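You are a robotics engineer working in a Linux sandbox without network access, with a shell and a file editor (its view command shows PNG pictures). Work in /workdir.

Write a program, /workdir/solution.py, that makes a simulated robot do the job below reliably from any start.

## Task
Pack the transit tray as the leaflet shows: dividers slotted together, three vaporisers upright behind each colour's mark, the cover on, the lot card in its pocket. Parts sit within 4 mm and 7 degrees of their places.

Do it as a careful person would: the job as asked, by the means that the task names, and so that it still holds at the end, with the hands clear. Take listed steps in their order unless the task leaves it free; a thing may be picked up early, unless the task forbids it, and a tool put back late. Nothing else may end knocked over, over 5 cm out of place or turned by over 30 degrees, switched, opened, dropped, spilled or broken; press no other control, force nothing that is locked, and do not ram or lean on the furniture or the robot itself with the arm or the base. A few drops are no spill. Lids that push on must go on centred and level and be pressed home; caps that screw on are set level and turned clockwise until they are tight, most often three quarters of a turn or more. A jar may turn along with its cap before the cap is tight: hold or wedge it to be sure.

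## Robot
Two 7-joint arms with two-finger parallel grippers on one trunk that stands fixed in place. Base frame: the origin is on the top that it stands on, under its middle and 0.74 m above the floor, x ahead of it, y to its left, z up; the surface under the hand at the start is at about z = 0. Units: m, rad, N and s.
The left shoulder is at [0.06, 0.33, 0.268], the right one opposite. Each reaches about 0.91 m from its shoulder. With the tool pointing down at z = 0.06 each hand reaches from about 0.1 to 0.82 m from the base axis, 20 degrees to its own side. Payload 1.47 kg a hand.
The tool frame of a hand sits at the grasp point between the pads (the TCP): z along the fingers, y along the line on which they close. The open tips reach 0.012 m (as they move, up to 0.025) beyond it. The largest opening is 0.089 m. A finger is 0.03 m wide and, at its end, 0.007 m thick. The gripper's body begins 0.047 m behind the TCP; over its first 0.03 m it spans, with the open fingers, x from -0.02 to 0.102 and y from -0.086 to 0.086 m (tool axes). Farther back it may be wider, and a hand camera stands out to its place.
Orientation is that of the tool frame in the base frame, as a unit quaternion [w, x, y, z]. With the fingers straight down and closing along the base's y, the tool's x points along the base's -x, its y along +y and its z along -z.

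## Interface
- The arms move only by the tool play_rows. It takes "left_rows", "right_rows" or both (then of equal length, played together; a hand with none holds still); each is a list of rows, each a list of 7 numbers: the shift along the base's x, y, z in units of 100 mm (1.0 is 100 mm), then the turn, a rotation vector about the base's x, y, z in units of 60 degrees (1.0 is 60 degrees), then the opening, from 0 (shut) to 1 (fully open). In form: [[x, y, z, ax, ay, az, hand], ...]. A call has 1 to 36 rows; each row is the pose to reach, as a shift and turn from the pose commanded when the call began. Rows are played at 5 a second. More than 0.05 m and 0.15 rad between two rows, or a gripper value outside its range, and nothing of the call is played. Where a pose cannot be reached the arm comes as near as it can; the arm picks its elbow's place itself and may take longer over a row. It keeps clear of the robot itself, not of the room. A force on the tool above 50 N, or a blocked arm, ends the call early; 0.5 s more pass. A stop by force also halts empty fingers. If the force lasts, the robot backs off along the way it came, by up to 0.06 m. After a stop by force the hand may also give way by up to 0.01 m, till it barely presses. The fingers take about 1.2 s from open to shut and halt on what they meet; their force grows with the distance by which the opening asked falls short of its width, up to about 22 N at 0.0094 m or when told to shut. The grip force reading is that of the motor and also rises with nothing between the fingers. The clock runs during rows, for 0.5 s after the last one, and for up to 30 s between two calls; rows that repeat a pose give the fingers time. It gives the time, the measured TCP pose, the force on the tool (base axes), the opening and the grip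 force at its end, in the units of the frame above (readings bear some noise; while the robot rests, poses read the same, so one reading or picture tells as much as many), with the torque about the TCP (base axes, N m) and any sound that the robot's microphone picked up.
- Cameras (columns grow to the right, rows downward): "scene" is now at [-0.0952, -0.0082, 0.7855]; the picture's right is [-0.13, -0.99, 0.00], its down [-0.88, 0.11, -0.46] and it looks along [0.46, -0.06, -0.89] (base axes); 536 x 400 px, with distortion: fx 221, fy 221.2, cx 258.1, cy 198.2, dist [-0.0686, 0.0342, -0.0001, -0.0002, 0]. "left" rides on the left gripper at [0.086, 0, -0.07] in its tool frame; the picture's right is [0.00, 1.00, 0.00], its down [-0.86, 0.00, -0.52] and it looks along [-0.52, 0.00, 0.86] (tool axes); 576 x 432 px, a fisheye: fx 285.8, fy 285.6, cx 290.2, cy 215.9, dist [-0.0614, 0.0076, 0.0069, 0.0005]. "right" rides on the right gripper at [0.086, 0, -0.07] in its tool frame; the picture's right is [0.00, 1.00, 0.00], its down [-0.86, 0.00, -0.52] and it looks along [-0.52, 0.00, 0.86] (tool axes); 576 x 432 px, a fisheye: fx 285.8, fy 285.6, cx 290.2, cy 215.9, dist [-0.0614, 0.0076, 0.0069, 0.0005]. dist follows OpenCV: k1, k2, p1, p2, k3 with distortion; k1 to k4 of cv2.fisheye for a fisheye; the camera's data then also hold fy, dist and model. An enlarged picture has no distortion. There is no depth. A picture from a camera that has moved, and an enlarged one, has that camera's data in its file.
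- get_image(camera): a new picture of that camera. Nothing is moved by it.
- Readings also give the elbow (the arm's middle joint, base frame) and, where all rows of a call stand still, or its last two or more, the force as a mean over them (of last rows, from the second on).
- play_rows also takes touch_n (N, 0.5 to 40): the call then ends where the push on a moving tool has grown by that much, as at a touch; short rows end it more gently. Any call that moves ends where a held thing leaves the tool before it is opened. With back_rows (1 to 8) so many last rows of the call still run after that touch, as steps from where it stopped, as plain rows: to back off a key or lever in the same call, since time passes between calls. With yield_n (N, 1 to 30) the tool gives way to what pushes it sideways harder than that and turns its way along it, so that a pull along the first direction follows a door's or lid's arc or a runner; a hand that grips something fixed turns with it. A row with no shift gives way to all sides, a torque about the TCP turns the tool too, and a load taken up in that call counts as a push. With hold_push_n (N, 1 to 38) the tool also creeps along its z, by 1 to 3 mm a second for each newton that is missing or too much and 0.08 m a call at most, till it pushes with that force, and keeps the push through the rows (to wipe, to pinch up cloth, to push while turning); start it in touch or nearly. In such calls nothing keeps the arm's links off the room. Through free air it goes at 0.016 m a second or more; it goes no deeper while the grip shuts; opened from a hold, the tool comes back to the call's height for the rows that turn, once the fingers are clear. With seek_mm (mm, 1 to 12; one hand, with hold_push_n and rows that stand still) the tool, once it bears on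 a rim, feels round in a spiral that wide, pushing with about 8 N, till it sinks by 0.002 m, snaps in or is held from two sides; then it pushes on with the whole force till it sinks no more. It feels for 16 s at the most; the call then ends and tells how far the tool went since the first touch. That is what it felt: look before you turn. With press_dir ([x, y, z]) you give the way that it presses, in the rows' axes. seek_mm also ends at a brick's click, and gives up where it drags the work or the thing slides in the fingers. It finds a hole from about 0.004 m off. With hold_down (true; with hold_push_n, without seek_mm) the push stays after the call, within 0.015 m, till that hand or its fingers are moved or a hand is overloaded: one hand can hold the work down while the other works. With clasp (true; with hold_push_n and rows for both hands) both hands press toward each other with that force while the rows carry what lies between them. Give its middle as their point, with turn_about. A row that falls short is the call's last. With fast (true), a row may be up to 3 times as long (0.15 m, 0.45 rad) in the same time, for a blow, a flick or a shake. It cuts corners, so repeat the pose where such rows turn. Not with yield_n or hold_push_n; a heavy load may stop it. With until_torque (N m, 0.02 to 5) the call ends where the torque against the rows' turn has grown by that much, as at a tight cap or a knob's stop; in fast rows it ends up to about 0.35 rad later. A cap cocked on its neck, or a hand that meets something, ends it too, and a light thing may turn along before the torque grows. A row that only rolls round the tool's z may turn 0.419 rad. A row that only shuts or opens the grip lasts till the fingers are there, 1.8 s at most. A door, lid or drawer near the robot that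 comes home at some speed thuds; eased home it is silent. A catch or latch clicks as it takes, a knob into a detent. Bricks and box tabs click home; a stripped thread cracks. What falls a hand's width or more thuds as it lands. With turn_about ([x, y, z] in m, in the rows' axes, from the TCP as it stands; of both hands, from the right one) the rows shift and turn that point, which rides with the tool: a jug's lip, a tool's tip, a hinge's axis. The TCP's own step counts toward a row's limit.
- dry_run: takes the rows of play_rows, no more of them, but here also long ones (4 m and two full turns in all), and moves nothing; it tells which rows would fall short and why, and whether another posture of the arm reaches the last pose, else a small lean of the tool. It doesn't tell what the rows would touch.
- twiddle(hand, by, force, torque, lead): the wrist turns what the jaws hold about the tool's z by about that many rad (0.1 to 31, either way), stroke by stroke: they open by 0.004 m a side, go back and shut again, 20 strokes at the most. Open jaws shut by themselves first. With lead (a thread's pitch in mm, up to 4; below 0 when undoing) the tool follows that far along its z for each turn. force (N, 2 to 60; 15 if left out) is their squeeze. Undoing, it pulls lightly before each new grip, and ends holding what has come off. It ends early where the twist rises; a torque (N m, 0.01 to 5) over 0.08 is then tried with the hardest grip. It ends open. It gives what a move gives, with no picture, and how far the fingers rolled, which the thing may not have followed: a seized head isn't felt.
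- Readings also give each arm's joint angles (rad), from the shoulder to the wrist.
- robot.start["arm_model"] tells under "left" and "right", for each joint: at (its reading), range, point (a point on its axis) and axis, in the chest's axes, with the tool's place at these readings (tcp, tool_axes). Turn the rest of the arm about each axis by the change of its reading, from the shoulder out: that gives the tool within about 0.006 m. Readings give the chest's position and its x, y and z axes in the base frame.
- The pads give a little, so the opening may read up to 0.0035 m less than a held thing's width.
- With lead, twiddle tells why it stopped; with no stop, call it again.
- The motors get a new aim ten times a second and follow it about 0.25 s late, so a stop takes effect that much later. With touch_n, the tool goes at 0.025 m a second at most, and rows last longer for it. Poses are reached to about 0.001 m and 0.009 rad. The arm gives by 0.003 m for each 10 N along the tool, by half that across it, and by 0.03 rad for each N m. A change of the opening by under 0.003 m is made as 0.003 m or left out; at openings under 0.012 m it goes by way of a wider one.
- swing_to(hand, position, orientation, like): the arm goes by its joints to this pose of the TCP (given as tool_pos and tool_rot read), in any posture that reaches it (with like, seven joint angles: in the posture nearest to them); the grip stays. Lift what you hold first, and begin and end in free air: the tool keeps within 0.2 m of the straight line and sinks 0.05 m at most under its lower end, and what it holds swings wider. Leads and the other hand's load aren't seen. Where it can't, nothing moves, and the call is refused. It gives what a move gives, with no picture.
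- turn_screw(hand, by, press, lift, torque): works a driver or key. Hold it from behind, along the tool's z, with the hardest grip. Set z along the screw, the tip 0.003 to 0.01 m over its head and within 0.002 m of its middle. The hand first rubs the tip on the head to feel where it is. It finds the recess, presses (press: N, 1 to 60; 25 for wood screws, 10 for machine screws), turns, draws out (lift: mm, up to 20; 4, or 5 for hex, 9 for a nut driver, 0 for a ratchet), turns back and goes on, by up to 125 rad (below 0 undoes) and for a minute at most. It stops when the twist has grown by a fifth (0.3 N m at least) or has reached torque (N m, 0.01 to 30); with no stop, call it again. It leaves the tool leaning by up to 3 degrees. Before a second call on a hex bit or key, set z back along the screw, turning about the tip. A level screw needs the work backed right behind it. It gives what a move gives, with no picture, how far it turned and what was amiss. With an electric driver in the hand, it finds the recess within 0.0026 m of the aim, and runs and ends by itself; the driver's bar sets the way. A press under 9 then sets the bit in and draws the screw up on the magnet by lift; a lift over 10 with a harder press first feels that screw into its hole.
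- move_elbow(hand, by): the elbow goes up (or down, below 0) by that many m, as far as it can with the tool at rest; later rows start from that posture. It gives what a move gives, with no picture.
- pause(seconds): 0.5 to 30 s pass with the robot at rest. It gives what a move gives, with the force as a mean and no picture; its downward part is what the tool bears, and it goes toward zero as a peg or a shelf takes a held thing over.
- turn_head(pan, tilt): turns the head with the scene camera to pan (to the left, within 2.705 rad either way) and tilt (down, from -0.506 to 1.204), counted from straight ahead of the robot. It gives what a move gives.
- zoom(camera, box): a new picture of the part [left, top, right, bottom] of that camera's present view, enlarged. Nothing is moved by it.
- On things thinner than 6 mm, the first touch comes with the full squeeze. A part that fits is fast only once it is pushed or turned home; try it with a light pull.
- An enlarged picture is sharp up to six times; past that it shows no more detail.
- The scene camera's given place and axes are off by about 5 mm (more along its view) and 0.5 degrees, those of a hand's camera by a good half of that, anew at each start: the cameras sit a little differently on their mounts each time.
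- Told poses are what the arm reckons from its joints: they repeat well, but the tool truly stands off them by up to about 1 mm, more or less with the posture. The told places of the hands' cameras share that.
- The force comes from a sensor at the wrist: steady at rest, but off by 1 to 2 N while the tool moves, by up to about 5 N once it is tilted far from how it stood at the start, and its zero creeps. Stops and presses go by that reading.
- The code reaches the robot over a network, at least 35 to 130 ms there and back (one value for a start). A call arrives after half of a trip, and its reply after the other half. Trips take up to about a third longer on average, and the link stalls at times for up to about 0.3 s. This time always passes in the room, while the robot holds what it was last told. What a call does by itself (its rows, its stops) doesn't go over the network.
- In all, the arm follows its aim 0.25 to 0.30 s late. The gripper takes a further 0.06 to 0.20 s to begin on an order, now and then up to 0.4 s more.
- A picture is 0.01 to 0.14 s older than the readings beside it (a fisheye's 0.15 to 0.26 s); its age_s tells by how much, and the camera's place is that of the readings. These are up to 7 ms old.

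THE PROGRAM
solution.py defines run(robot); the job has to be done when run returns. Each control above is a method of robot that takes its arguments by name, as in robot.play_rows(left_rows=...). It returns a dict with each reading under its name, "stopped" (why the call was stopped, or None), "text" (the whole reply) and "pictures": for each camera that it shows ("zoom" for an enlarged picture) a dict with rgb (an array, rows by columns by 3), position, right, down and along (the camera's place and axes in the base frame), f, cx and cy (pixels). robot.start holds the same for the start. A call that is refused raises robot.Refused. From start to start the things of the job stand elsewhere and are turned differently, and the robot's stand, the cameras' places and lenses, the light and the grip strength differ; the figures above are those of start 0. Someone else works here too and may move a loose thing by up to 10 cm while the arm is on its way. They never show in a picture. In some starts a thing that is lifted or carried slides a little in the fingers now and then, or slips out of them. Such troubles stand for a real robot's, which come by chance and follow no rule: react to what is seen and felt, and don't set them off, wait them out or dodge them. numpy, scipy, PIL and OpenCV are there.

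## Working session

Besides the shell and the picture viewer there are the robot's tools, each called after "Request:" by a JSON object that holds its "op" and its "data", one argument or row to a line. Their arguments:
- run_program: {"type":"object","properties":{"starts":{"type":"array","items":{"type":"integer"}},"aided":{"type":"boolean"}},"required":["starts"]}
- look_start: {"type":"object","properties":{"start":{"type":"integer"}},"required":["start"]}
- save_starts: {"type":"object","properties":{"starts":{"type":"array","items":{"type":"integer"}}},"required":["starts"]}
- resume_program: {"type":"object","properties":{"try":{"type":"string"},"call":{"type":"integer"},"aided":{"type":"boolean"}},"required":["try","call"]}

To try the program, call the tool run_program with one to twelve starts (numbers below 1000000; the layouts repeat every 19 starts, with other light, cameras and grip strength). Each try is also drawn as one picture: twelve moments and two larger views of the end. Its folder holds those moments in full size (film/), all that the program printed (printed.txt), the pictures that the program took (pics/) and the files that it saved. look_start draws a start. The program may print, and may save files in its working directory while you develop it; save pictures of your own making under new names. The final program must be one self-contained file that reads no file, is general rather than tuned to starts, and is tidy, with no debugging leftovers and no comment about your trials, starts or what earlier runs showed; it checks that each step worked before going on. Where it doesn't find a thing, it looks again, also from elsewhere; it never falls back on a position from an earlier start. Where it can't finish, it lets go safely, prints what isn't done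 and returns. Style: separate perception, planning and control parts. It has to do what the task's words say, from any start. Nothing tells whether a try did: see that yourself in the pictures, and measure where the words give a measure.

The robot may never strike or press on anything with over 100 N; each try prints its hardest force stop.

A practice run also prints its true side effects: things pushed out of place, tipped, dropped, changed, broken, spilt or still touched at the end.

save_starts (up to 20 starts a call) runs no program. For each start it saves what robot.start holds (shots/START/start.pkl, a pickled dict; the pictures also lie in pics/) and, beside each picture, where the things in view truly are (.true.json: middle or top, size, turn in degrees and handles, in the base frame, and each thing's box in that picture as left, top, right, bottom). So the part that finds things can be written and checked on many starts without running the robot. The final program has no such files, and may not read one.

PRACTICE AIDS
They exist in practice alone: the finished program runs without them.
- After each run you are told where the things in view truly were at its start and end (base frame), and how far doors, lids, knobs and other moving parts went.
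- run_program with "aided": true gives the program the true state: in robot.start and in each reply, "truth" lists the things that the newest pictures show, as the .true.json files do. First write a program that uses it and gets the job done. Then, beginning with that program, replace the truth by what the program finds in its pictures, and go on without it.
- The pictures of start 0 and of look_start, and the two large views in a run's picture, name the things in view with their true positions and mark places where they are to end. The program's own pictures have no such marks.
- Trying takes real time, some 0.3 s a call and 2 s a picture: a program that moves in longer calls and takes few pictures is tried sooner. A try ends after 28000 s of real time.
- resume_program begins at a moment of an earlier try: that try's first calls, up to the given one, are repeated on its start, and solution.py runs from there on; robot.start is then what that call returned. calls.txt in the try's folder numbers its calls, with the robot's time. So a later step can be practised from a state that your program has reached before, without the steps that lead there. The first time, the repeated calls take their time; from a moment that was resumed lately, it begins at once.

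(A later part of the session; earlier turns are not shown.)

```bash
cd /workdir && cat src/a_head.py src/e_arm.py && grep -n "SLANT\|def slanted" -A8 src/d_plan.py | head -80
```

```text
"""Packs the transit tray: dividers, vaporisers, cover and lot card.

Lengths are in millimetres and angles in radians; poses are 4 x 4 matrices in
the robot's base frame. The frame of a part sits in the middle of its
underside, with x along its long side and z up. The frame of the tray has x
towards the card pocket; its colour marks are on the -y wall.
"""
import copy
import itertools
from collections import namedtuple
from dataclasses import dataclass

import cv2
import numpy as np
from scipy.ndimage import map_coordinates
from scipy.optimize import least_squares
from scipy.spatial.transform import Rotation


# =============================================================================
# Geometry
# =============================================================================

def shift(x=0.0, y=0.0, z=0.0):
    pose = np.eye(4)
    pose[:3, 3] = x, y, z
    return pose


def turn(x=0.0, y=0.0, z=0.0):
    """The pose that turns by a rotation vector."""
    pose = np.eye(4)
    pose[:3, :3] = cv2.Rodrigues(np.array([x, y, z], float))[0]
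    return pose


def nudge(twist):
    """The pose for a shift (three numbers) and a rotation vector (three more)."""
    return shift(*twist[:3]) @ turn(*twist[3:])


def on_table(x, y, yaw, z=0.0):
    return shift(x, y, z) @ turn(z=yaw)


def inverse(pose):
    return np.linalg.inv(pose)


def moved(pose, points):
    return np.asarray(points, float) @ pose[:3, :3].T + pose[:3, 3]


def heading(pose):
    return np.arctan2(pose[1, 0], pose[0, 0])


def wrap(angle):
    return (angle + np.pi) % (2 * np.pi) - np.pi


def rotation_between(start, end):
    """The rotation vector, in base axes, that turns one pose into another."""
    return Rotation.from_matrix(end[:3, :3] @ start[:3, :3].T).as_rotvec()


def distance(a, b):
    return np.linalg.norm(a[:3, 3] - b[:3, 3])


def ramp(value, low, high):
    return np.clip((value - low) / (high - low), 0.0, 1.0)


def around(reach, step):
    """Evenly spaced values from -reach to reach."""
    return np.arange(-int(reach / step), int(reach / step) + 1) * step


class Box(namedtuple("Box", "pose low high")):
    """A solid block between two corners in the frame of a pose."""

    def at(self, pose):
        return Box(pose @ self.pose, self.low, self.high)

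    def lattice(self, count=2):
        axes = [np.linspace(a, b, count) for a, b in zip(self.low, self.high)]
        return moved(self.pose, list(itertools.product(*axes)))

    def gap(self, points):
        """The distance of each point from the block, negative inside it."""
        local = moved(inverse(self.pose), points)
        beyond = np.maximum(self.low - local, local - self.high)
        return np.linalg.norm(np.maximum(beyond, 0), axis=1) + np.minimum(beyond.max(1), 0)

    def entry(self, eye, points):
        """How far along the way from the eye to each point the block begins; inf off its side."""
        back = inverse(self.pose)
        start = moved(back, eye)
        ray = moved(back, points) - start
        ray[ray == 0] = 1e-9
        first, second = (self.low - start) / ray, (self.high - start) / ray
        enter, leave = np.minimum(first, second).max(1), np.maximum(first, second).min(1)
        return np.where((enter < leave) & (leave > 0), enter, np.inf)


def block(x, y, z):
    """A Box from three ranges; a single number stands for a range about zero."""
    ranges = np.array([(-r, r) if np.isscalar(r) else r for r in (x, y, z)], float)
    return Box(np.eye(4), ranges[:, 0], ranges[:, 1])


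def hidden(points, eye, boxes):
    out = np.zeros(len(points), bool)
    for box in boxes:
        out |= box.entry(eye, points) < 1
    return out


def separation(some, others):
    """The least gap between two sets of blocks, negative where they overlap."""
    def measures(boxes):
        return (np.array([moved(b.pose, (b.low + b.high) / 2) for b in boxes]),
                np.array([b.pose[:3, :3].T for b in boxes]), np.array([(b.high - b.low) / 2 for b in boxes]))

    if not some or not others:
        return np.inf
    (p, u, a), (q, v, b) = measures(some), measures(others)
    u, v = np.broadcast_arrays(u[:, None], v[None])
    crossed = np.cross(u[:, :, :, None], v[:, :, None]).reshape(len(p), len(q), 9, 3)
    ways = np.concatenate([u, v, crossed / np.maximum(np.linalg.norm(crossed, axis=-1), 1e-3)[..., None]], 2)
    gaps = (abs(ways @ (p[:, None] - q[None])[..., None]) - abs(ways @ u.swapaxes(2, 3)) @ a[:, None, :, None]
            - abs(ways @ v.swapaxes(2, 3)) @ b[None, :, :, None])[..., 0]
    return np.where(np.linalg.norm(ways, axis=-1) > 0.99, gaps, -np.inf).max(2).min()
# =============================================================================
# Control: one arm
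# =============================================================================

class Setback(Exception):
    """A step did not work out as planned."""


class Arm:
    """Moves one arm by absolute poses and takes pictures with its camera."""

    def __init__(self, robot, side):
        self.robot, self.side = robot, side
        self.plain, self.rolled_over = ArmModel(robot.start, side), ArmModel(robot.start, side, 2.8)
        self.model = self.plain
        self.reply = robot.start
        self.aim, self.opening = self.pose, min(self.width, FULL_OPENING)
        self.mount, self.calibrated = CAMERA_MOUNT, False
        self.lens = Lens(robot.start["pictures"][side])
        self.bench = bench_colour(robot.start["pictures"][side]["rgb"])

    def reading(self, name):
        return np.array(self.reply[f"{self.side}_{name}"], float)

    @property
    def pose(self):
        pose = shift(*1000 * self.reading("tool_pos"))
        pose[:3, :3] = Rotation.from_quat(np.roll(self.reading("tool_rot"), -1)).as_matrix()
        return pose

    @property
    def width(self):
        return 1000 * float(self.reading("grip_width"))

    def rows(self, poses):
        """Rows for some poses, counted from the pose that is commanded now."""
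        rows, before = [], np.zeros(3)
        for pose in poses:
            spin = rotation_between(self.aim, pose)
            other_way = spin * (1 - 2 * np.pi / max(np.linalg.norm(spin), 1e-9))
            before = min(spin, other_way, key=lambda s: np.linalg.norm(s - before))
            rows.append([*(pose[:3, 3] - self.aim[:3, 3]) / 100, *before / np.radians(60),
                         self.opening / FULL_OPENING])
        return {f"{self.side}_rows": np.array(rows).tolist()}

    def follow(self, poses, touch=None):
        """Plays a path; returns why it was stopped, or None."""
        options = {"touch_n": touch} if touch else {}
        for first in range(0, len(poses), 36):
            stretch = poses[first:first + 36]
            self.reply = self.robot.play_rows(**self.rows(stretch), **options)
            if self.reply["stopped"]:
                self.aim = self.pose
                return self.reply["stopped"]
            self.aim = stretch[-1]
            if not touch and distance(self.aim, self.pose) > 1.3:
                self.aim = self.pose
        return None

    def move(self, pose, direct=False, touch=None):
        """Goes to a pose through free air; with touch, it feels for what may be in the way."""
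        stopped = self.follow(self.model.path(self.aim, pose, direct), touch)
        if stopped or distance(self.pose, pose) > 8.0:
            raise Setback(f"the {self.side} arm was held up: {stopped}")

    def lower(self, line, start, end, care, touch):
        """Feels its way down through the poses line(height); returns the height that it reaches."""
        stopped = self.follow([line(z) for z in descent(start, end, care)], touch)
        height = (self.pose[:3, 3] - line(0.0)[:3, 3]) @ (line(1.0)[:3, 3] - line(0.0)[:3, 3])
        if stopped:
            self.aim = line(height)
        return height

    def rise(self, z):
        if self.aim[2, 3] < z - 1.0:
            self.move(shift(z=z - self.aim[2, 3]) @ self.aim)

    def retreat(self, z):
        """Lifts the hand clear of the things and then on to a height, as far as the arm allows."""
        self.rise(CLEAR_Z)
        if self.aim[2, 3] < z - 1.0:
            self.follow(self.model.path(self.aim, self.model.overhead(self.aim, z)))

    def swing(self, pose, model):
        """Goes to a pose high over the things, by the joints or else along a path."""
        like = model.posture(pose)
        if like is None:
            return False
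        try:
            self.reply = self.robot.swing_to(
                hand=self.side, position=(pose[:3, 3] / 1000).tolist(),
                orientation=np.roll(Rotation.from_matrix(pose[:3, :3]).as_quat(), 1).tolist(),
                like=np.clip(like, *model.limits.T).tolist())
            self.aim = pose
        except self.robot.Refused:
            if self.reaches([pose]):
                self.follow(self.model.path(self.aim, pose))
        self.model = self.rolled_over if self.reading("joint angles")[4] > 1.8 else self.plain
        arrived = not self.reply["stopped"] and distance(pose, self.pose) < 3.0
        if not arrived:
            self.aim = self.pose
        return arrived

    def travel(self, pose, model=None):
        """Brings the hand to a pose over the things; False if it is out of reach."""
        model = model or self.plain
        turned = abs(model.roll(pose) - model.roll(self.aim))
        if distance(self.aim, pose) > 70.0 or turned > 0.5 or model is not self.model:
            self.retreat(TRAVEL_Z)
            if not self.swing(model.overhead(pose, TRAVEL_Z), model):
                return False
        if distance(self.aim, pose) < 0.5 and np.linalg.norm(rotation_between(self.aim, pose)) < 0.005:
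            return True
        if not self.reaches([pose]):
            return False
        self.move(pose)
        return True

    def reaches(self, poses, direct=False):
        """Whether the arm, from its present posture, can go through some poses in turn."""
        rows = []
        for start, end in zip([self.aim] + poses, poses):
            rows += self.model.path(start, end, direct)[::-1][::5][::-1]
        return "every row is in reach" in self.robot.dry_run(**self.rows(rows[:36]))["text"]

    def grip(self, opening):
        self.opening = opening
        self.reply = self.robot.play_rows(**self.rows([self.aim] * 2))

    def close_on(self, width, askew=0.0):
        """Shuts the fingers on something of a known width, or opens them again."""
        opening = self.opening
        self.grip(width - 2.2 if width > 40.0 else 0.0)     # gently on the edges of a plate
        if not -1.0 < self.width - width < 2.0 + askew:
            self.grip(opening)
            raise Setback("the fingers missed it")

    def take(self, pose, width, askew=0.0):
        """Feels its way along the fingers to a pose and grips there; backs off if that fails."""
        start = self.aim
        try:
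            short = self.lower(lambda z: pose @ shift(z=-z), distance(start, pose), -0.5, (8.0, 2.0), 2.5)
            if short > 3.5:
                raise Setback("the fingers met something before it")
            if self.reply["stopped"]:       # the tips come forward as they shut
                self.move(self.aim @ shift(z=fingertip(self.opening) - fingertip(width) - 0.1), True)
            self.close_on(width, askew)
        except Setback:
            self.move(start, True)
            raise

    def look(self, points=None, lowest=400):
        """A wide view, or one that is enlarged on those of some points above a pixel row."""
        self.reply = self.robot.pause(seconds=0.5)
        if points is None:
            picture = self.robot.get_image(camera=self.side)["pictures"][self.side]
            self.bench = bench_colour(picture["rgb"])
        else:
            pixels = self.lens.project(moved(inverse(self.pose @ self.mount), points))
            pixels[:, 1] = np.minimum(pixels[:, 1], lowest)
            low, high = pixels.min(0) - 5, pixels.max(0) + 5
            half = np.clip((high - low).max() / 2, 48, self.lens.size[1] / 2)
            middle = np.clip((low + high) / 2, half, self.lens.size - half)
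            box = np.rint([*middle - half, *middle + half]).astype(int).tolist()
            picture = self.robot.zoom(camera=self.side, box=box)["pictures"]["zoom"]
        axes = Rotation.from_matrix(np.transpose([picture[k] for k in ("right", "down", "along")]))
        tool = self.pose
        tool[:3, :3] = axes.as_matrix() @ CAMERA_MOUNT[:3, :3].T
        return View(picture, tool, self.width, self.mount, self.bench)


159:SLANT = {LONG.name: 0.07, SHORT.name: 0.11}     # at which a divider enters its grooves
160-PILLARS = ((60.0, 330.0, 50.0), (60.0, -330.0, 50.0), (0.0, 0.0, 45.0))     # x, y, radius
161-
162-Grasp = namedtuple("Grasp", "cost width pose")      # the tool's pose in the part's frame
163-Route = namedtuple("Route", "cost model part grasp release")    # released in the tray's frame
164-
165-
166-class ArmModel:
167-    """The kinematics of one arm with its forearm at a given roll.
--
350:def slanted(kind, level, slide, tilt, depth):
351-    """A divider's pose against its place, when it is tilted about a level of its leading end."""
352-    return shift(slide + kind.half[0], 0, level) @ turn(y=tilt) @ shift(-kind.half[0], 0, -depth)
353-
354-
355-def way_down(tray, route):
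356-    """The poses that the tool goes through as it puts a part in."""
357-    end, kind = tray @ route.release, route.part.kind
358:    slants = [end @ slanted(kind, 0.0, 0.0, SLANT[kind.name], -25.0)] if kind.name in SLANT else []
359-    return [lifted(end, route.grasp)] + [pose @ route.grasp.pose for pose in slants + [end]]
360-
361-
362-def descent(start, end, care):
363-    """Heights from start down to end, closely spaced round those where a touch is likely."""
364-    heights, z = [], start
365-    while z > end + 1e-6:
366-        slow = any(-3.0 < z - level <= 3.5 + 1e-6 for level in care)
```

```bash
cd /workdir && sed -n 1,272p src/b_shapes.py; ls runs; grep -n "toe\|slid\|heel\|SETBACK\|confirm" runs/036_start115/log.txt | head -80
```

```text
# =============================================================================
# The things of the job and the hand
# =============================================================================

PITCH_X, PITCH_Y = 42.6, 28.6           # of the tray's cells
FLOOR, LEDGE, RIM = 3.5, 23.4, 37.8     # heights of the tray
GROOVE_TOP = 35.0                       # where the grooves' mouths narrow to their width
POCKET_X, POCKET_TOP = 103.5, 21.6
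RACK_FLOOR, RACK_PITCH = 3.9, 24.0
COLOURS = ("pink", "orange", "white", "teal")

FINGERTIP = 24.7                        # beyond the TCP, at narrow openings
FULL_OPENING = 88.8
POINT_DOWN = turn(x=np.pi)              # tool z down, hand camera towards +x
CAMERA_MOUNT = shift(86.0, 0.0, -70.0) @ turn(y=-0.5439) @ turn(z=np.pi / 2)


class Shape:
    """The edges of a rigid thing as sample points, and the blocks that fill it."""

    def __init__(self):
        self.points, self.tangents, self.facing = (np.zeros((0, 3)) for _ in range(3))
        self.columns, self.solids = [], []

    def add(self, points, tangents, facing):
        self.points = np.vstack([self.points, points])
        self.tangents = np.vstack([self.tangents, np.broadcast_to(tangents, points.shape)])
        self.facing = np.vstack([self.facing, np.broadcast_to(facing, points.shape)])

    def line(self, start, end, step=4.0, facing=(0, 0, 0)):
        """A straight edge; with facing, it shows only from that side."""
        start, span = np.array(start, float), np.subtract(end, start)
        count = max(1, round(np.linalg.norm(span) / step))
        self.add(start + np.outer((np.arange(count) + 0.5) / count, span),
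                 span / np.linalg.norm(span), facing)

    def frame(self, x, y, z, corner, step=4.0):
        """The four straight sides of a level rectangle."""
        (x0, x1), (y0, y1) = x, y
        for side in (y0, y1):
            self.line((x0 + corner, side, z), (x1 - corner, side, z), step)
        for side in (x0, x1):
            self.line((side, y0 + corner, z), (side, y1 - corner, z), step / 2)

    def ring(self, a, b, radius, z, slope, step=1.5):
        """A level rounded rectangle under a face whose normal rises by slope."""
        points, normals = rounded_outline(a, b, radius, step)
        self.add(np.c_[points, np.full(len(points), z)],
                 np.c_[-normals[:, 1], normals[:, 0], np.zeros(len(points))],
                 np.c_[normals * np.cos(slope), np.full(len(points), np.sin(slope))])

    def column(self, a, b, radius, z0, z1, step=2.0):
        """An upright rounded prism, whose outline depends on where it is seen from."""
        self.columns.append((rounded_outline(a, b, radius, 0.3)[0], np.arange(z0, z1, step)))

    def seen_from(self, eye):
        """The edge points that show from a place in the thing's frame, with tangents."""
        shows = ((eye - self.points) * self.facing).sum(1) >= 0
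        points, tangents = [self.points[shows]], [self.tangents[shows]]
        for outline, heights in self.columns:
            ray = outline - eye[:2]
            bearing = np.arctan2(ray[:, 0] * eye[1] - ray[:, 1] * eye[0], -ray @ eye[:2])
            if np.ptp(bearing) < 2.0:
                for limb in outline[[bearing.argmin(), bearing.argmax()]]:
                    points.append(np.c_[np.tile(limb, (len(heights), 1)), heights])
                    tangents.append(np.tile([0.0, 0.0, 1.0], (len(heights), 1)))
        points, tangents = np.vstack(points), np.vstack(tangents)
        ray = eye - points
        ray /= np.linalg.norm(ray, axis=1, keepdims=True)
        shows = ~hidden(points + 0.3 * ray, eye, self.solids) & (abs((ray * tangents).sum(1)) < 0.97)
        return points[shows], tangents[shows]


def rounded_outline(a, b, radius, step):
    """Points round a rounded rectangle and their outward normals."""
    points, normals = [], []
    for quarter, (sx, sy) in enumerate([(1, 1), (-1, 1), (-1, -1), (1, -1)]):
        centre = np.array([sx * (a - radius), sy * (b - radius)])
        count = max(1, round(radius * np.pi / 2 / step))
        for angle in (quarter + (np.arange(count) + 0.5) / count) * np.pi / 2:
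            normals.append(np.array([np.cos(angle), np.sin(angle)]))
            points.append(centre + radius * normals[-1])
        angle = (quarter + 1) * np.pi / 2
        normal = np.array([np.cos(angle), np.sin(angle)])
        length = 2 * ((a, b)[quarter % 2] - radius)
        count = round(length / step)
        for along in (np.arange(count) + 0.5) * length / max(count, 1):
            normals.append(normal)
            points.append(centre + radius * normal + along * np.array([-normal[1], normal[0]]))
    return np.array(points), np.array(normals)


def between_notches(half_length, notches, half_width):
    """The stretches of an edge that its notches leave."""
    ends = [-half_length] + [n + s * half_width for n in notches for s in (-1, 1)] + [half_length]
    return list(zip(ends[::2], ends[1::2]))


def tray_shape(dividers=()):
    """The tray, with the crests of the dividers in it, each given as a kind and a pose."""
    shape = Shape()
    for (kind, seat), side in itertools.product(dividers, (-1, 1)):
        for a, b in between_notches(kind.half[0], (-PITCH_X, 0.0, PITCH_X) if kind is LONG else (), 4.0):
            shape.line(*moved(seat, [(end, side * kind.half[1], kind.height + 0.1) for end in (a, b)]),
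                       6.0 if kind is LONG else 3.0)
    x, y = 83.9, 41.6
    grooves_x, grooves_y = (-PITCH_X, 0.0, PITCH_X), (-PITCH_Y / 2, PITCH_Y / 2)
    for side in (-1, 1):
        for z in (RIM, FLOOR):
            for a, b in between_notches(x - 1.5, grooves_x, 5.0):
                shape.line((a, side * y, z), (b, side * y, z), 6.0)
            for a, b in between_notches(y - 1.5, grooves_y, 5.0):
                shape.line((side * x, a, z), (side * x, b, z), 3.0)
        for edge in (-1.7, 1.7):
            for groove in grooves_x:
                shape.line((groove + edge, side * y, 8), (groove + edge, side * y, 34), 6.0)
            for groove in grooves_y:
                shape.line((side * x, groove + edge, 8), (side * x, groove + edge, 34), 6.0)
        for out, z, outside in ((7.0, RIM, 1), (8.1, RIM - 1.1, -1)):      # the rim's chamfer
            shape.line((-x, side * (y + out), z), (x, side * (y + out), z), 6.0, (0, side * outside, 0))
            shape.line((side * (x + out), -y, z), (side * (x + out), y, z), 3.0, (side * outside, 0, 0))
    for z in (0.0, LEDGE):
        shape.frame((-96.5, 96.5), (-54.2, 54.2), z, 6.0)
    for side in (-1, 1):
        shape.line((98, side * 36.2, POCKET_TOP), (108, side * 36.2, POCKET_TOP), 2.0)
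    shape.line((110.8, -33, POCKET_TOP), (110.8, 33, POCKET_TOP), 2.0)
    shape.line((110.5, -33, 0), (110.5, 33, 0), 2.0)
    for side in (-1, 1):
        shape.solids += [
            block(sorted((side * (x + 0.3), side * 91.0)), 48.7, (-5, RIM - 0.3)),
            block(91.0, sorted((side * (y + 0.3), side * 48.7)), (-5, RIM - 0.3)),
            block(sorted((side * (x + 0.3), side * 96.2)), 53.9, (-5, LEDGE - 0.3)),
            block(96.2, sorted((side * (y + 0.3), side * 53.9)), (-5, LEDGE - 0.3))]
    shape.solids += [block(90.0, 50.0, (-5, FLOOR - 0.3)),
                     block((96.0, 110.2), 35.8, (-5, POCKET_TOP - 0.3))]
    return shape


def plate_shape(length, thickness, height, slots=(), slots_up=True):
    shape = Shape()
    x, y = length / 2, thickness / 2
    upper, lower = (slots, ()) if slots_up else ((), slots)
    for side in (-1, 1):
        for a, b in between_notches(x - 1.0, upper, 4.0):
            shape.line((a, side * y, height), (b, side * y, height), 4.0)
        for a, b in between_notches(x - 2.0, lower, 4.0):
            shape.line((a, side * y, 0), (b, side * y, 0), 4.0, facing=(0, side, 0))
        shape.line((side * x, -0.7, height), (side * x, 0.7, height), 0.14)
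        shape.line((side * x, -0.7, 0), (side * x, 0.7, 0), 0.2, facing=(side, 0, 0))
        for slot in upper:
            shape.line((slot + side * 3.2, -0.6, height), (slot + side * 3.2, 0.6, height), 0.3)
        for face in (-y, y):
            shape.line((side * x, face, 4), (side * x, face, height - 1), 3.0)
            for slot in slots:
                z0, z1 = (26, height - 3) if slots_up else (3, 20)
                shape.line((slot + side * 1.7, face, z0), (slot + side * 1.7, face, z1), 2.5, facing=(0, face, 0))
    shape.solids = [block(x - 0.1, y - 0.1, (0.1, height - 0.1))]
    return shape


def vaporiser_shape():
    shape = Shape()
    up = np.pi / 2
    shape.ring(4.05, 1.45, 1.44, 109.3, up, 0.6)        # the slot in the mouthpiece
    shape.ring(10.0, 4.0, 3.5, 109.3, up)
    shape.ring(11.3, 5.3, 5.0, 96.9, 0.0)
    shape.ring(18.6, 11.8, 9.0, 91.2, 0.8)
    for z in (71.7, 77.0):                              # the band
        shape.ring(19.0, 12.0, 9.0, z, 0.0)
    shape.ring(19.0, 12.0, 9.0, 0.8, 0.0)
    shape.column(19.0, 12.0, 9.0, 6.0, 90.0, 3.0)
    shape.column(11.3, 5.3, 5.0, 99.0, 107.5, 1.5)
    shape.solids = [block(18.6, 5.0, (0.5, 90.5)), block(12.0, 11.6, (0.5, 90.5)),
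                    block(16.1, 9.1, (0.5, 90.5)), block(9.5, 3.8, (90, 109.0))]
    return shape


def load_shape():
    """The mouthpieces of a full tray, which show through the cover when the tray does not."""
    shape, one = Shape(), Shape()
    one.ring(4.05, 1.45, 1.44, FLOOR + 109.3, np.pi / 2, 1.0)
    for column, row in itertools.product((-1.5, -0.5, 0.5, 1.5), (-1, 0, 1)):
        shape.add(one.points + (column * PITCH_X, row * PITCH_Y, 0), one.tangents, one.facing)
    return shape


def covered_shape():
    """What shows clearly of the tray once the cover is on: its foot, the card's pocket and the mouthpieces."""
    shape, tray = load_shape(), tray_shape()
    outside = (tray.points[:, 2] == 0) | (tray.points[:, 0] > 97)
    shape.add(tray.points[outside], tray.tangents[outside], tray.facing[outside])
    for x, z in ((POCKET_X - 1.7, POCKET_TOP - 2.0), (POCKET_X + 2.8, POCKET_TOP)):      # the slit
        shape.line((x, -30, z), (x, 30, z), 1.0)
    for y in (-31.3, 31.3):
        shape.line((POCKET_X - 1.0, y, POCKET_TOP - 1.0), (POCKET_X + 2.0, y, POCKET_TOP - 1.0), 0.25)
    shape.solids = [block(96.2, 53.9, (-5, LEDGE)), block((96.0, 110.2), 35.8, (-5, POCKET_TOP - 2.5)),
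                    block(29.0, 9.0, (LEDGE + 95.0, LEDGE + 120.0))]
    return shape


def cover_shape():
    shape = Shape()
    shape.frame((-95.5, 95.5), (-53.2, 53.2), 95.7, 5.0)
    for side in (-1, 1):
        shape.line((-90, side * 53.2, 0), (90, side * 53.2, 0), facing=(0, side, 0))
        shape.line((side * 95.5, -48, 0), (side * 95.5, 48, 0), facing=(side, 0, 0))
    shape.ring(28.0, 8.0, 6.2, 119.2, np.pi / 2, 3.0)   # the handle
    shape.ring(28.0, 8.0, 6.2, 99.0, 0.0, 3.0)
    shape.column(28.0, 8.0, 6.2, 101.0, 117.0)
    shape.solids = [block(26.0, 6.0, (99.0, 119.0))]
    return shape


# half: half the size along x and y; grip_z: the height of the fingertips on
# the part; width: its thickness there.
Kind = namedtuple("Kind", "name shape half height grip_z width")
LONG = Kind("long divider", plate_shape(175.8, 2.6, 46.0, (-PITCH_X, 0.0, PITCH_X)),
            (87.9, 1.3), 46.0, 20.0, 2.6)
SHORT = Kind("short divider", plate_shape(91.2, 2.6, 46.0, (-PITCH_Y / 2, PITCH_Y / 2), False),
             (45.6, 1.3), 46.0, 29.0, 2.6)
CARD = Kind("lot card", plate_shape(60.0, 2.4, 52.0), (30.0, 1.2), 52.0, 45.0, 2.4)
VAPORISER = Kind("vaporiser", vaporiser_shape(), (19.0, 12.0), 109.3, 99.0, 10.6)
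COVER = Kind("cover", cover_shape(), (95.5, 53.2), 119.2, 103.0, 16.0)
TRAY, LOAD, COVERED = tray_shape(), load_shape(), covered_shape()
TRAY_BLOCK = block((-97, 111), 55, (0, 50))
RACK_BLOCKS = [block(x, (-15, 135), (0, z)) for x, z in ((34, RACK_FLOOR), ((-28, -20), 18), ((20, 28), 18))]
RACK_END = 150.0
BOARDS = [block((0, 150), y, (0, 300)).at(shift(x) @ turn(y=0.52))      # lean back; from the rack's far end
          for x, y in ((0.0, (-1000, 260)), (-130.0, (440, 1000)))]
BENCH = block(2000, 2000, (-100, 0))
RACK_ORDER = (LONG, LONG, SHORT, SHORT, SHORT, CARD)


def slot(rack, index):
    return rack @ shift(0, index * RACK_PITCH, RACK_FLOOR)


def bulk(kind, margin=0.0):
    """Blocks that enclose a part."""
    x, y = kind.half[0] + margin, kind.half[1] + margin
    if kind is VAPORISER:
        return [block(x, y, (0, 94.0 + margin)), block(11.3 + margin, 5.3 + margin, (90, 109.3 + margin))]
    if kind is COVER:
        return [block(x, y, (0, 99.0 + margin)), block(28 + margin, 8 + margin, (90, 119.2 + margin))]
    return [block(x, y, (0, kind.height))]


def middle_of(kind, pose):
    return moved(pose, (0, 0, kind.height / 2))


def fingertip(opening):
    """How far the fingers, which swing on links, reach beyond the TCP."""
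    return FINGERTIP - 54.7 + np.sqrt(54.7 ** 2 - max(0.0, opening / 2 - 9.4) ** 2)


def hand_blocks(opening):
    """Blocks that enclose the fingers, their links and the palm, in the tool frame."""
    gap, tip = opening / 2, fingertip(opening)
    blocks = [block(24.0, 52.0, (-77, -46))]
    for side in (-1, 1):
        blocks += [block(16.5, sorted((side * gap, side * (gap + 7))), (tip - 43, tip + 0.7)),
                   block(11.0, sorted((side * gap, side * (gap + 13.5))), (tip - 43, tip - 7)),
                   block(11.0, sorted((side * (gap - 1), side * (gap + 20))), (-50, tip - 41)),
                   block(11.0, sorted((side * gap, side * (gap + 50))), (-75, tip - 52))]
    return blocks


WRIST_BLOCKS = [block(40.0, 54.0, (-210, -77)), block((68, 112), 20.0, (-110, -62)),
                block((-59, -30), 22.0, (-123, -78))]


002_start1
003_start0
004_start0
005_start0
006_start0
006_start1
006_start13
006_start14
006_start15
006_start16
006_start17
006_start3
006_start4
006_start5
006_start6
006_start9
007_start15
008_start0
008_start15
009_start0
009_start15
009_start4
010_start19
010_start20
010_start21
010_start22
010_start23
010_start25
010_start26
010_start28
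010_start30
010_start32
010_start33
010_start36
011_start19
012_start19
013_start25
013_start32
014_start13
014_start14
015_start38
015_start39
015_start41
015_start42
015_start44
015_start47
015_start49
015_start51
015_start52
015_start53
015_start54
015_start55
016_start60
016_start61
016_start62
016_start63
016_start64
016_start65
016_start67
016_start69
016_start70
016_start72
016_start74
016_start75
017_start38
018_start38
019_start38
020_start38
021_start0
021_start14
021_start3
021_start9
022_start0
023_start0
024_start0
025_start14
026_start14
027_start1
027_start13
027_start15
027_start21
027_start4
027_start5
027_start6
027_start9
028_start0
028_start13
028_start14
028_start16
028_start17
028_start26
028_start3
028_start30
029_start17
030_start17
031_start17
032_start17
033_start100
033_start101
033_start102
033_start103
033_start104
033_start105
033_start106
033_start107
033_start108
033_start109
033_start110
033_start111
034_start17
035_start17
036_start112
036_start113
036_start114
036_start115
036_start116
036_start117
036_start118
036_start120
036_start127
036_start128
036_start129
036_start131
11:[ 101  155.5]   toe  at [-1.6  0.  33.4 -0.1  4.1 -0. ] F [ 0.3 -0.1 -0. ] T [ 2.4  3.5 -0. ] w 2.4
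12:[ 102  156.9]   slid  at [ 0.5  0.2 34.   0.   4.2 -0.1] F [-0.7  0.1  0.2] T [-1.4 -3.3 -1. ] w 2.4
13:[ 103  159.4]   heel  at [ 1.1  0.1 26.9 -0.2 -0.  -0.2] F [-1.2 -0.2 -0.1] T [ 1.6  7.4 -2. ] w 2.4
16:[ 112  178.0] confirm [ 0.8 -0.1 -0.1] q 0.92
23:[ 134  212.1]   toe  at [-1.5  0.5 34.   0.2  4.2 -0.2] F [-0.1 -0.2  0.1] T [ 3.5 -2.4 -0. ] w 2.4
24:[ 135  213.4]   slid  at [ 0.5  0.2 34.   0.2  4.3 -0.2] F [-0.6  0.4  0.1] T [-4.1  0.2  1. ] w 2.4
25:[ 136  216.0]   heel  at [ 1.4  0.3 27.9  0.1  0.1  0. ] F [-2.3  0.1  0.3] T [-1.6  7.8  4. ] w 2.4
28:[ 145  234.0] confirm [ 0.8 -0.   0. ] q 0.89
35:[ 167  271.9]   toe STOP at [-0.7  0.4 17.6  0.1  6.1 -0.3] F [ 0.1 -1.1 -0. ] T [-0.6 -2.2 -3. ] w 2.4
37:[ 174  281.8]   toe  at [-1.3  0.3 15.3  0.   6.  -0. ] F [ 1.  -1.3  3.9] T [ -3.8 -17.   -5. ] w 2.4
38:[ 175  283.2]   slid  at [-0.1 -0.2 13.8 -0.   6.6  0.1] F [-2.6 -0.3  0.5] T [ 2.  10.6 -1. ] w 2.4
39:[ 176  285.7]   heel  at [ 1.2  0.3  9.6 -0.   0.4 -0.1] F [-1.5 -0.1  0. ] T [ 0.2  9.2 -0. ] w 2.4
42:[ 185  302.9] confirm [ 1.6 -0.2 -0.4] q 0.99
49:[ 207  339.1]   toe  at [-1.4  0.2 13.8  0.1  6.4  0.1] F [-0.1 -0.   0.2] T [-0.4 -3.1 -0. ] w 2.4
50:[ 208  340.5]   slid  at [ 0.3 -0.1 14.1 -0.   6.5  0.3] F [-3.7 -0.4  2. ] T [-0.5 13.1 -1. ] w 2.4
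51:[ 209  343.1]   heel  at [ 2.   0.2  8.6  0.2  0.1 -0.1] F [ 0.3 -0.6 -0.1] T [-1.6  2.8 -2. ] w 2.4
54:[ 218  360.0] confirm [ 2.3  0.4 -0.5] q 1.00
61:[ 240  396.4]   toe STOP at [-0.7 -0.1 18.2  0.   6.4  0. ] F [-0.1 -1.  -0. ] T [-8.2  0.3 -4. ] w 2.4
63:[ 247  406.1]   toe STOP at [-0.8  0.8 19.3 -0.   6.   0. ] F [-0.7 -0.4  1.2] T [ -4. -10.  -1.] w 2.4
65:[ 254  415.6]   toe STOP at [-0.5  0.6 19.3  0.1  6.3 -0.3] F [ 0.1 -1.5  1.6] T [-9.2 -5.  -5. ] w 2.4
67:[ 261  425.5]   toe STOP at [-0.8  0.7 18.7 -0.1  6.2 -0.3] F [ 0.2 -0.4  0.1] T [-3.8  3.3 -1. ] w 2.4
69:[ 268  435.2]   toe STOP at [-0.3  0.8 18.9 -0.1  6.1  0. ] F [ 0.3 -1.   1.4] T [-4.7 -2.  -2. ] w 2.4
71:[ 275  444.7]   toe STOP at [-0.6  1.3 20.   0.   6.  -0.1] F [-0.6 -0.7  0.7] T [ 1.6 -7.8 -1. ] w 2.4
72:[ 276  445.6] SETBACK it does not go in
80:[ 333  544.0]   toe  at [-1.   0.7 13.1  0.1  6.1 -0.1] F [ 0.7 -0.3 -0.3] T [10.9  6.4 -1. ] w 2.4
81:[ 334  545.4]   slid  at [ 0.2  0.4 13.6  0.1  6.5  0. ] F [-1.9 -0.6 -0.3] T [10.7 16.6 -1. ] w 2.4
82:[ 335  548.0]   heel  at [ 1.9  0.1  8.6  0.2  0.  -0.2] F [-1.5  1.3 -0.6] T [20.4  9.5 -6. ] w 2.4
85:[ 344  565.6] confirm [-1.2 -0.  -0.4] q 0.86
92:[ 365  602.1] confirm [-0.6  0.  -0.6] q 0.97
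99:[ 386  638.4] confirm [ 0.2  0.2 -0.4] q 0.97
106:[ 407  675.0] confirm [-0.1  0.5 -0.3] q 0.93
113:[ 428  713.1] confirm [-0.8  0.2 -0.6] q 0.98
120:[ 449  747.1] confirm [-0.4  0.1 -0.3] q 0.98
127:[ 470  781.1] confirm [-0.   0.5 -0.4] q 0.98
134:[ 491  816.2] confirm [ 0.2 -0.3 -0.2] q 0.95
141:[ 512  850.7] confirm [-0.8 -0.4 -0.7] q 0.95
148:[ 533  884.5] confirm [-0.1  0.2 -0. ] q 0.94
155:[ 554  924.8] confirm [ 0.6 -0.   0. ] q 0.92
161:[ 566  943.9] SETBACK the left arm was held up: stopped in row 5 (left hand): the held thing left the tool; the commanded pose is now the measured one
169:[ 614 1018.8] confirm [-0.4  0.7  0.1] q 0.94
176:[ 636 1065.6] confirm [-0.2  0.  -0.5] q 0.93
184:[ 662 1112.7] confirm [-0.2  0.4 -0.2] q 0.63
194:[ 699 1175.5] confirm [ 0.5 -0.4 -0.1] q 0.94
```

```bash
cd /workdir && sed -n 28,86p runs/036_start115/log.txt; for r in runs/02[78]_* runs/033_* runs/036_*; do n=$(grep -c "toe STOP" $r/log.txt); m=$(grep -c "toe " $r/log.txt); h=$(grep -c "heel STOP" $r/log.txt); echo "$r toeSTOP $n / $m heelSTOP $h"; done
```

```text
[ 145  234.0] confirm [ 0.8 -0.   0. ] q 0.89
[ 145  234.0] ===== short divider
[ 150  241.8] route right 0.0 cost 0.1 w 2.6 grasp [383.  -69.6 -92. ] tilt 0 
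[ 153  244.3] examine  short divider [379.8 -69.8 -89.9] moved [-3.2 -0.2  2.1] q 0.98
[ 156  252.7] gripped 2.4 24.7 [ 0.3 -0.3  0. ]
[ 160  259.5] sight hold [ 0.1 -0.1 -0.   0.   0.   0. ] q 0.98 tray [ 0.4 -0.3  0.2] q 0.86
[ 164  265.2] sight hold [ 0.1  0.  -0.   0.   0.   0. ] q 0.98 tray [0.1 0.  0. ] q 0.93
[ 167  271.9]   toe STOP at [-0.7  0.4 17.6  0.1  6.1 -0.3] F [ 0.1 -1.1 -0. ] T [-0.6 -2.2 -3. ] w 2.4
[ 171  275.1] sight hold [ 0.  0. -0.  0.  0. -0.] q 1.00 tray [ 0.1 -0.2  0. ] q 0.94
[ 174  281.8]   toe  at [-1.3  0.3 15.3  0.   6.  -0. ] F [ 1.  -1.3  3.9] T [ -3.8 -17.   -5. ] w 2.4
[ 175  283.2]   slid  at [-0.1 -0.2 13.8 -0.   6.6  0.1] F [-2.6 -0.3  0.5] T [ 2.  10.6 -1. ] w 2.4
[ 176  285.7]   heel  at [ 1.2  0.3  9.6 -0.   0.4 -0.1] F [-1.5 -0.1  0. ] T [ 0.2  9.2 -0. ] w 2.4
[ 177  288.1]   lowered  at [-0.3  0.2  1.1 -0.   0.3 -0.1] F [-0.   0.1  0.1] T [-0.6  2.9 -0. ] w 2.4
[ 182  300.2] pressed True -0.1 [ 0.  -0.5  1.1]
[ 185  302.9] confirm [ 1.6 -0.2 -0.4] q 0.99
[ 185  302.9] ===== short divider
[ 190  308.9] route right 0.0 cost 0.1 w 2.6 grasp [407.  -70.4 -92. ] tilt 0 
[ 193  311.4] examine  short divider [403.5 -69.9 -89.9] moved [-3.5  0.5  2.1] q 0.98
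[ 196  319.9] gripped 2.4 24.8 [-0.2  0.1  0.3]
[ 200  326.6] sight hold [ 0.  -0.1 -0.   0.   0.   0. ] q 0.91 tray [-0.3  1.4 -0.2] q 0.84
[ 204  332.4] sight hold [ 0.2  0.  -0.   0.   0.   0.2] q 0.95 tray [0.4 0.2 0. ] q 0.87
[ 207  339.1]   toe  at [-1.4  0.2 13.8  0.1  6.4  0.1] F [-0.1 -0.   0.2] T [-0.4 -3.1 -0. ] w 2.4
[ 208  340.5]   slid  at [ 0.3 -0.1 14.1 -0.   6.5  0.3] F [-3.7 -0.4  2. ] T [-0.5 13.1 -1. ] w 2.4
[ 209  343.1]   heel  at [ 2.   0.2  8.6  0.2  0.1 -0.1] F [ 0.3 -0.6 -0.1] T [-1.6  2.8 -2. ] w 2.4
[ 210  345.4]   lowered  at [ 0.6  0.2  0.4  0.2  0.1 -0.1] F [ 0.2 -0.2  0.1] T [-1.4  1.8  0. ] w 2.4
[ 215  357.4] pressed True -0.0 [ 0.  -0.6  1.4]
[ 218  360.0] confirm [ 2.3  0.4 -0.5] q 1.00
[ 218  360.0] ===== short divider
[ 223  366.1] route right 0.0 cost 0.1 w 2.6 grasp [431.  -71.3 -92. ] tilt 0 
[ 226  368.6] examine  short divider [427.4 -70.1 -89.9] moved [-3.6  1.1  2.1] q 0.96
[ 229  377.1] gripped 2.4 25.0 [-0.1  0.1  0.2]
[ 233  383.8] sight hold [ 0.  -0.1 -0.   0.   0.   0. ] q 0.82 tray [-0.9  1.2 -0.8] q 0.87
[ 237  389.6] sight hold [ 0.  -0.  -0.   0.   0.   0.1] q 0.87 tray [-0.2 -0.   0. ] q 0.94
[ 240  396.4]   toe STOP at [-0.7 -0.1 18.2  0.   6.4  0. ] F [-0.1 -1.  -0. ] T [-8.2  0.3 -4. ] w 2.4
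[ 244  399.5] sight hold [-0.  0. -0.  0.  0.  0.] q 0.94 tray [-0. -0.  0.] q 0.93
[ 247  406.1]   toe STOP at [-0.8  0.8 19.3 -0.   6.   0. ] F [-0.7 -0.4  1.2] T [ -4. -10.  -1.] w 2.4
[ 251  409.2] sight hold [-0. -0. -0.  0.  0.  0.] q 0.94 tray [ 0.2 -0.2  0.1] q 0.92
[ 254  415.6]   toe STOP at [-0.5  0.6 19.3  0.1  6.3 -0.3] F [ 0.1 -1.5  1.6] T [-9.2 -5.  -5. ] w 2.4
[ 258  418.8] sight hold [-0.1 -0.  -0.   0.   0.   0. ] q 0.94 tray [-0.2  0.2 -0.1] q 0.95
[ 261  425.5]   toe STOP at [-0.8  0.7 18.7 -0.1  6.2 -0.3] F [ 0.2 -0.4  0.1] T [-3.8  3.3 -1. ] w 2.4
[ 265  428.6] sight hold [-0.  0. -0.  0.  0.  0.] q 0.94 tray [-0.2 -0.1  0. ] q 0.92
[ 268  435.2]   toe STOP at [-0.3  0.8 18.9 -0.1  6.1  0. ] F [ 0.3 -1.   1.4] T [-4.7 -2.  -2. ] w 2.4
[ 272  438.4] sight hold [-0. -0. -0.  0.  0.  0.] q 0.94 tray [ 0.   0.3 -0. ] q 0.89
[ 275  444.7]   toe STOP at [-0.6  1.3 20.   0.   6.  -0.1] F [-0.6 -0.7  0.7] T [ 1.6 -7.8 -1. ] w 2.4
[ 276  445.6] SETBACK it does not go in
[ 312  494.9] survey 8 tray [ 231.5  -47.1 -101.8] s(427,-70) l(451,-70) c(242,-315) p(310,176) p(403,274) p(84,122) o(140,170) o(433,102) o(202,101) w(392,28) w(304,119) w(232,182) t(256,276) t(433,166) t(253,97)
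[ 312  494.9] ===== short divider
[ 316  512.4] route left 0.0 cost 0.1 w 2.6 grasp [427.4 -70.1 -89.9] tilt 0 
[ 319  515.5] examine  short divider [428.  -69.5 -89.9] moved [0.6 0.6 0. ] q 0.91
[ 322  523.9] gripped 2.4 24.7 [-0.2  0.7 -0.2]
[ 326  531.5] sight hold [ 0.3  0.1 -0.  -0.   0.  -0.1] q 0.66 tray [-0.2  0.1 -0.3] q 0.69
[ 330  537.3] sight hold [ 0.4  0.1 -0.  -0.   0.  -0.1] q 0.68 tray [ 0.1  0.5 -0.1] q 0.71
[ 333  544.0]   toe  at [-1.   0.7 13.1  0.1  6.1 -0.1] F [ 0.7 -0.3 -0.3] T [10.9  6.4 -1. ] w 2.4
[ 334  545.4]   slid  at [ 0.2  0.4 13.6  0.1  6.5  0. ] F [-1.9 -0.6 -0.3] T [10.7 16.6 -1. ] w 2.4
[ 335  548.0]   heel  at [ 1.9  0.1  8.6  0.2  0.  -0.2] F [-1.5  1.3 -0.6] T [20.4  9.5 -6. ] w 2.4
[ 336  550.3]   lowered  at [ 0.7  0.3 -0.3 -0.  -0.1 -0.2] F [-0.2  0.3 -0.1] T [13.9  2.  -5. ] w 2.4
[ 341  563.0] pressed True 0.2 [-0.3  1.2  1.2]
[ 344  565.6] confirm [-1.2 -0.  -0.4] q 0.86
[ 344  565.6] ===== pink vaporiser
runs/027_start1 toeSTOP 0 / 5 heelSTOP 0
runs/027_start13 toeSTOP 0 / 6 heelSTOP 0
runs/027_start15 toeSTOP 0 / 5 heelSTOP 0
runs/027_start21 toeSTOP 0 / 5 heelSTOP 0
runs/027_start4 toeSTOP 0 / 5 heelSTOP 0
runs/027_start5 toeSTOP 0 / 5 heelSTOP 0
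runs/027_start6 toeSTOP 0 / 5 heelSTOP 0
runs/027_start9 toeSTOP 0 / 5 heelSTOP 0
runs/028_start0 toeSTOP 0 / 5 heelSTOP 0
runs/028_start13 toeSTOP 0 / 5 heelSTOP 0
runs/028_start14 toeSTOP 0 / 5 heelSTOP 0
runs/028_start16 toeSTOP 0 / 3 heelSTOP 0
runs/028_start17 toeSTOP 0 / 4 heelSTOP 0
runs/028_start26 toeSTOP 0 / 5 heelSTOP 0
runs/028_start3 toeSTOP 0 / 5 heelSTOP 0
runs/028_start30 toeSTOP 1 / 7 heelSTOP 0
runs/033_start100 toeSTOP 0 / 5 heelSTOP 0
runs/033_start101 toeSTOP 0 / 5 heelSTOP 0
runs/033_start102 toeSTOP 0 / 5 heelSTOP 0
runs/033_start103 toeSTOP 0 / 5 heelSTOP 0
runs/033_start104 toeSTOP 0 / 5 heelSTOP 0
runs/033_start105 toeSTOP 0 / 5 heelSTOP 0
runs/033_start106 toeSTOP 0 / 5 heelSTOP 0
runs/033_start107 toeSTOP 0 / 5 heelSTOP 0
runs/033_start108 toeSTOP 0 / 5 heelSTOP 0
runs/033_start109 toeSTOP 0 / 5 heelSTOP 0
runs/033_start110 toeSTOP 0 / 5 heelSTOP 0
runs/033_start111 toeSTOP 0 / 5 heelSTOP 0
runs/036_start112 toeSTOP 0 / 5 heelSTOP 0
runs/036_start113 toeSTOP 0 / 5 heelSTOP 0
runs/036_start114 toeSTOP 0 / 5 heelSTOP 0
runs/036_start115 toeSTOP 7 / 12 heelSTOP 0
runs/036_start116 toeSTOP 0 / 5 heelSTOP 0
runs/036_start117 toeSTOP 0 / 5 heelSTOP 0
runs/036_start118 toeSTOP 0 / 5 heelSTOP 0
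runs/036_start120 toeSTOP 0 / 5 heelSTOP 0
runs/036_start127 toeSTOP 0 / 5 heelSTOP 0
runs/036_start128 toeSTOP 0 / 5 heelSTOP 0
runs/036_start129 toeSTOP 0 / 5 heelSTOP 0
runs/036_start131 toeSTOP 0 / 5 heelSTOP 0
```

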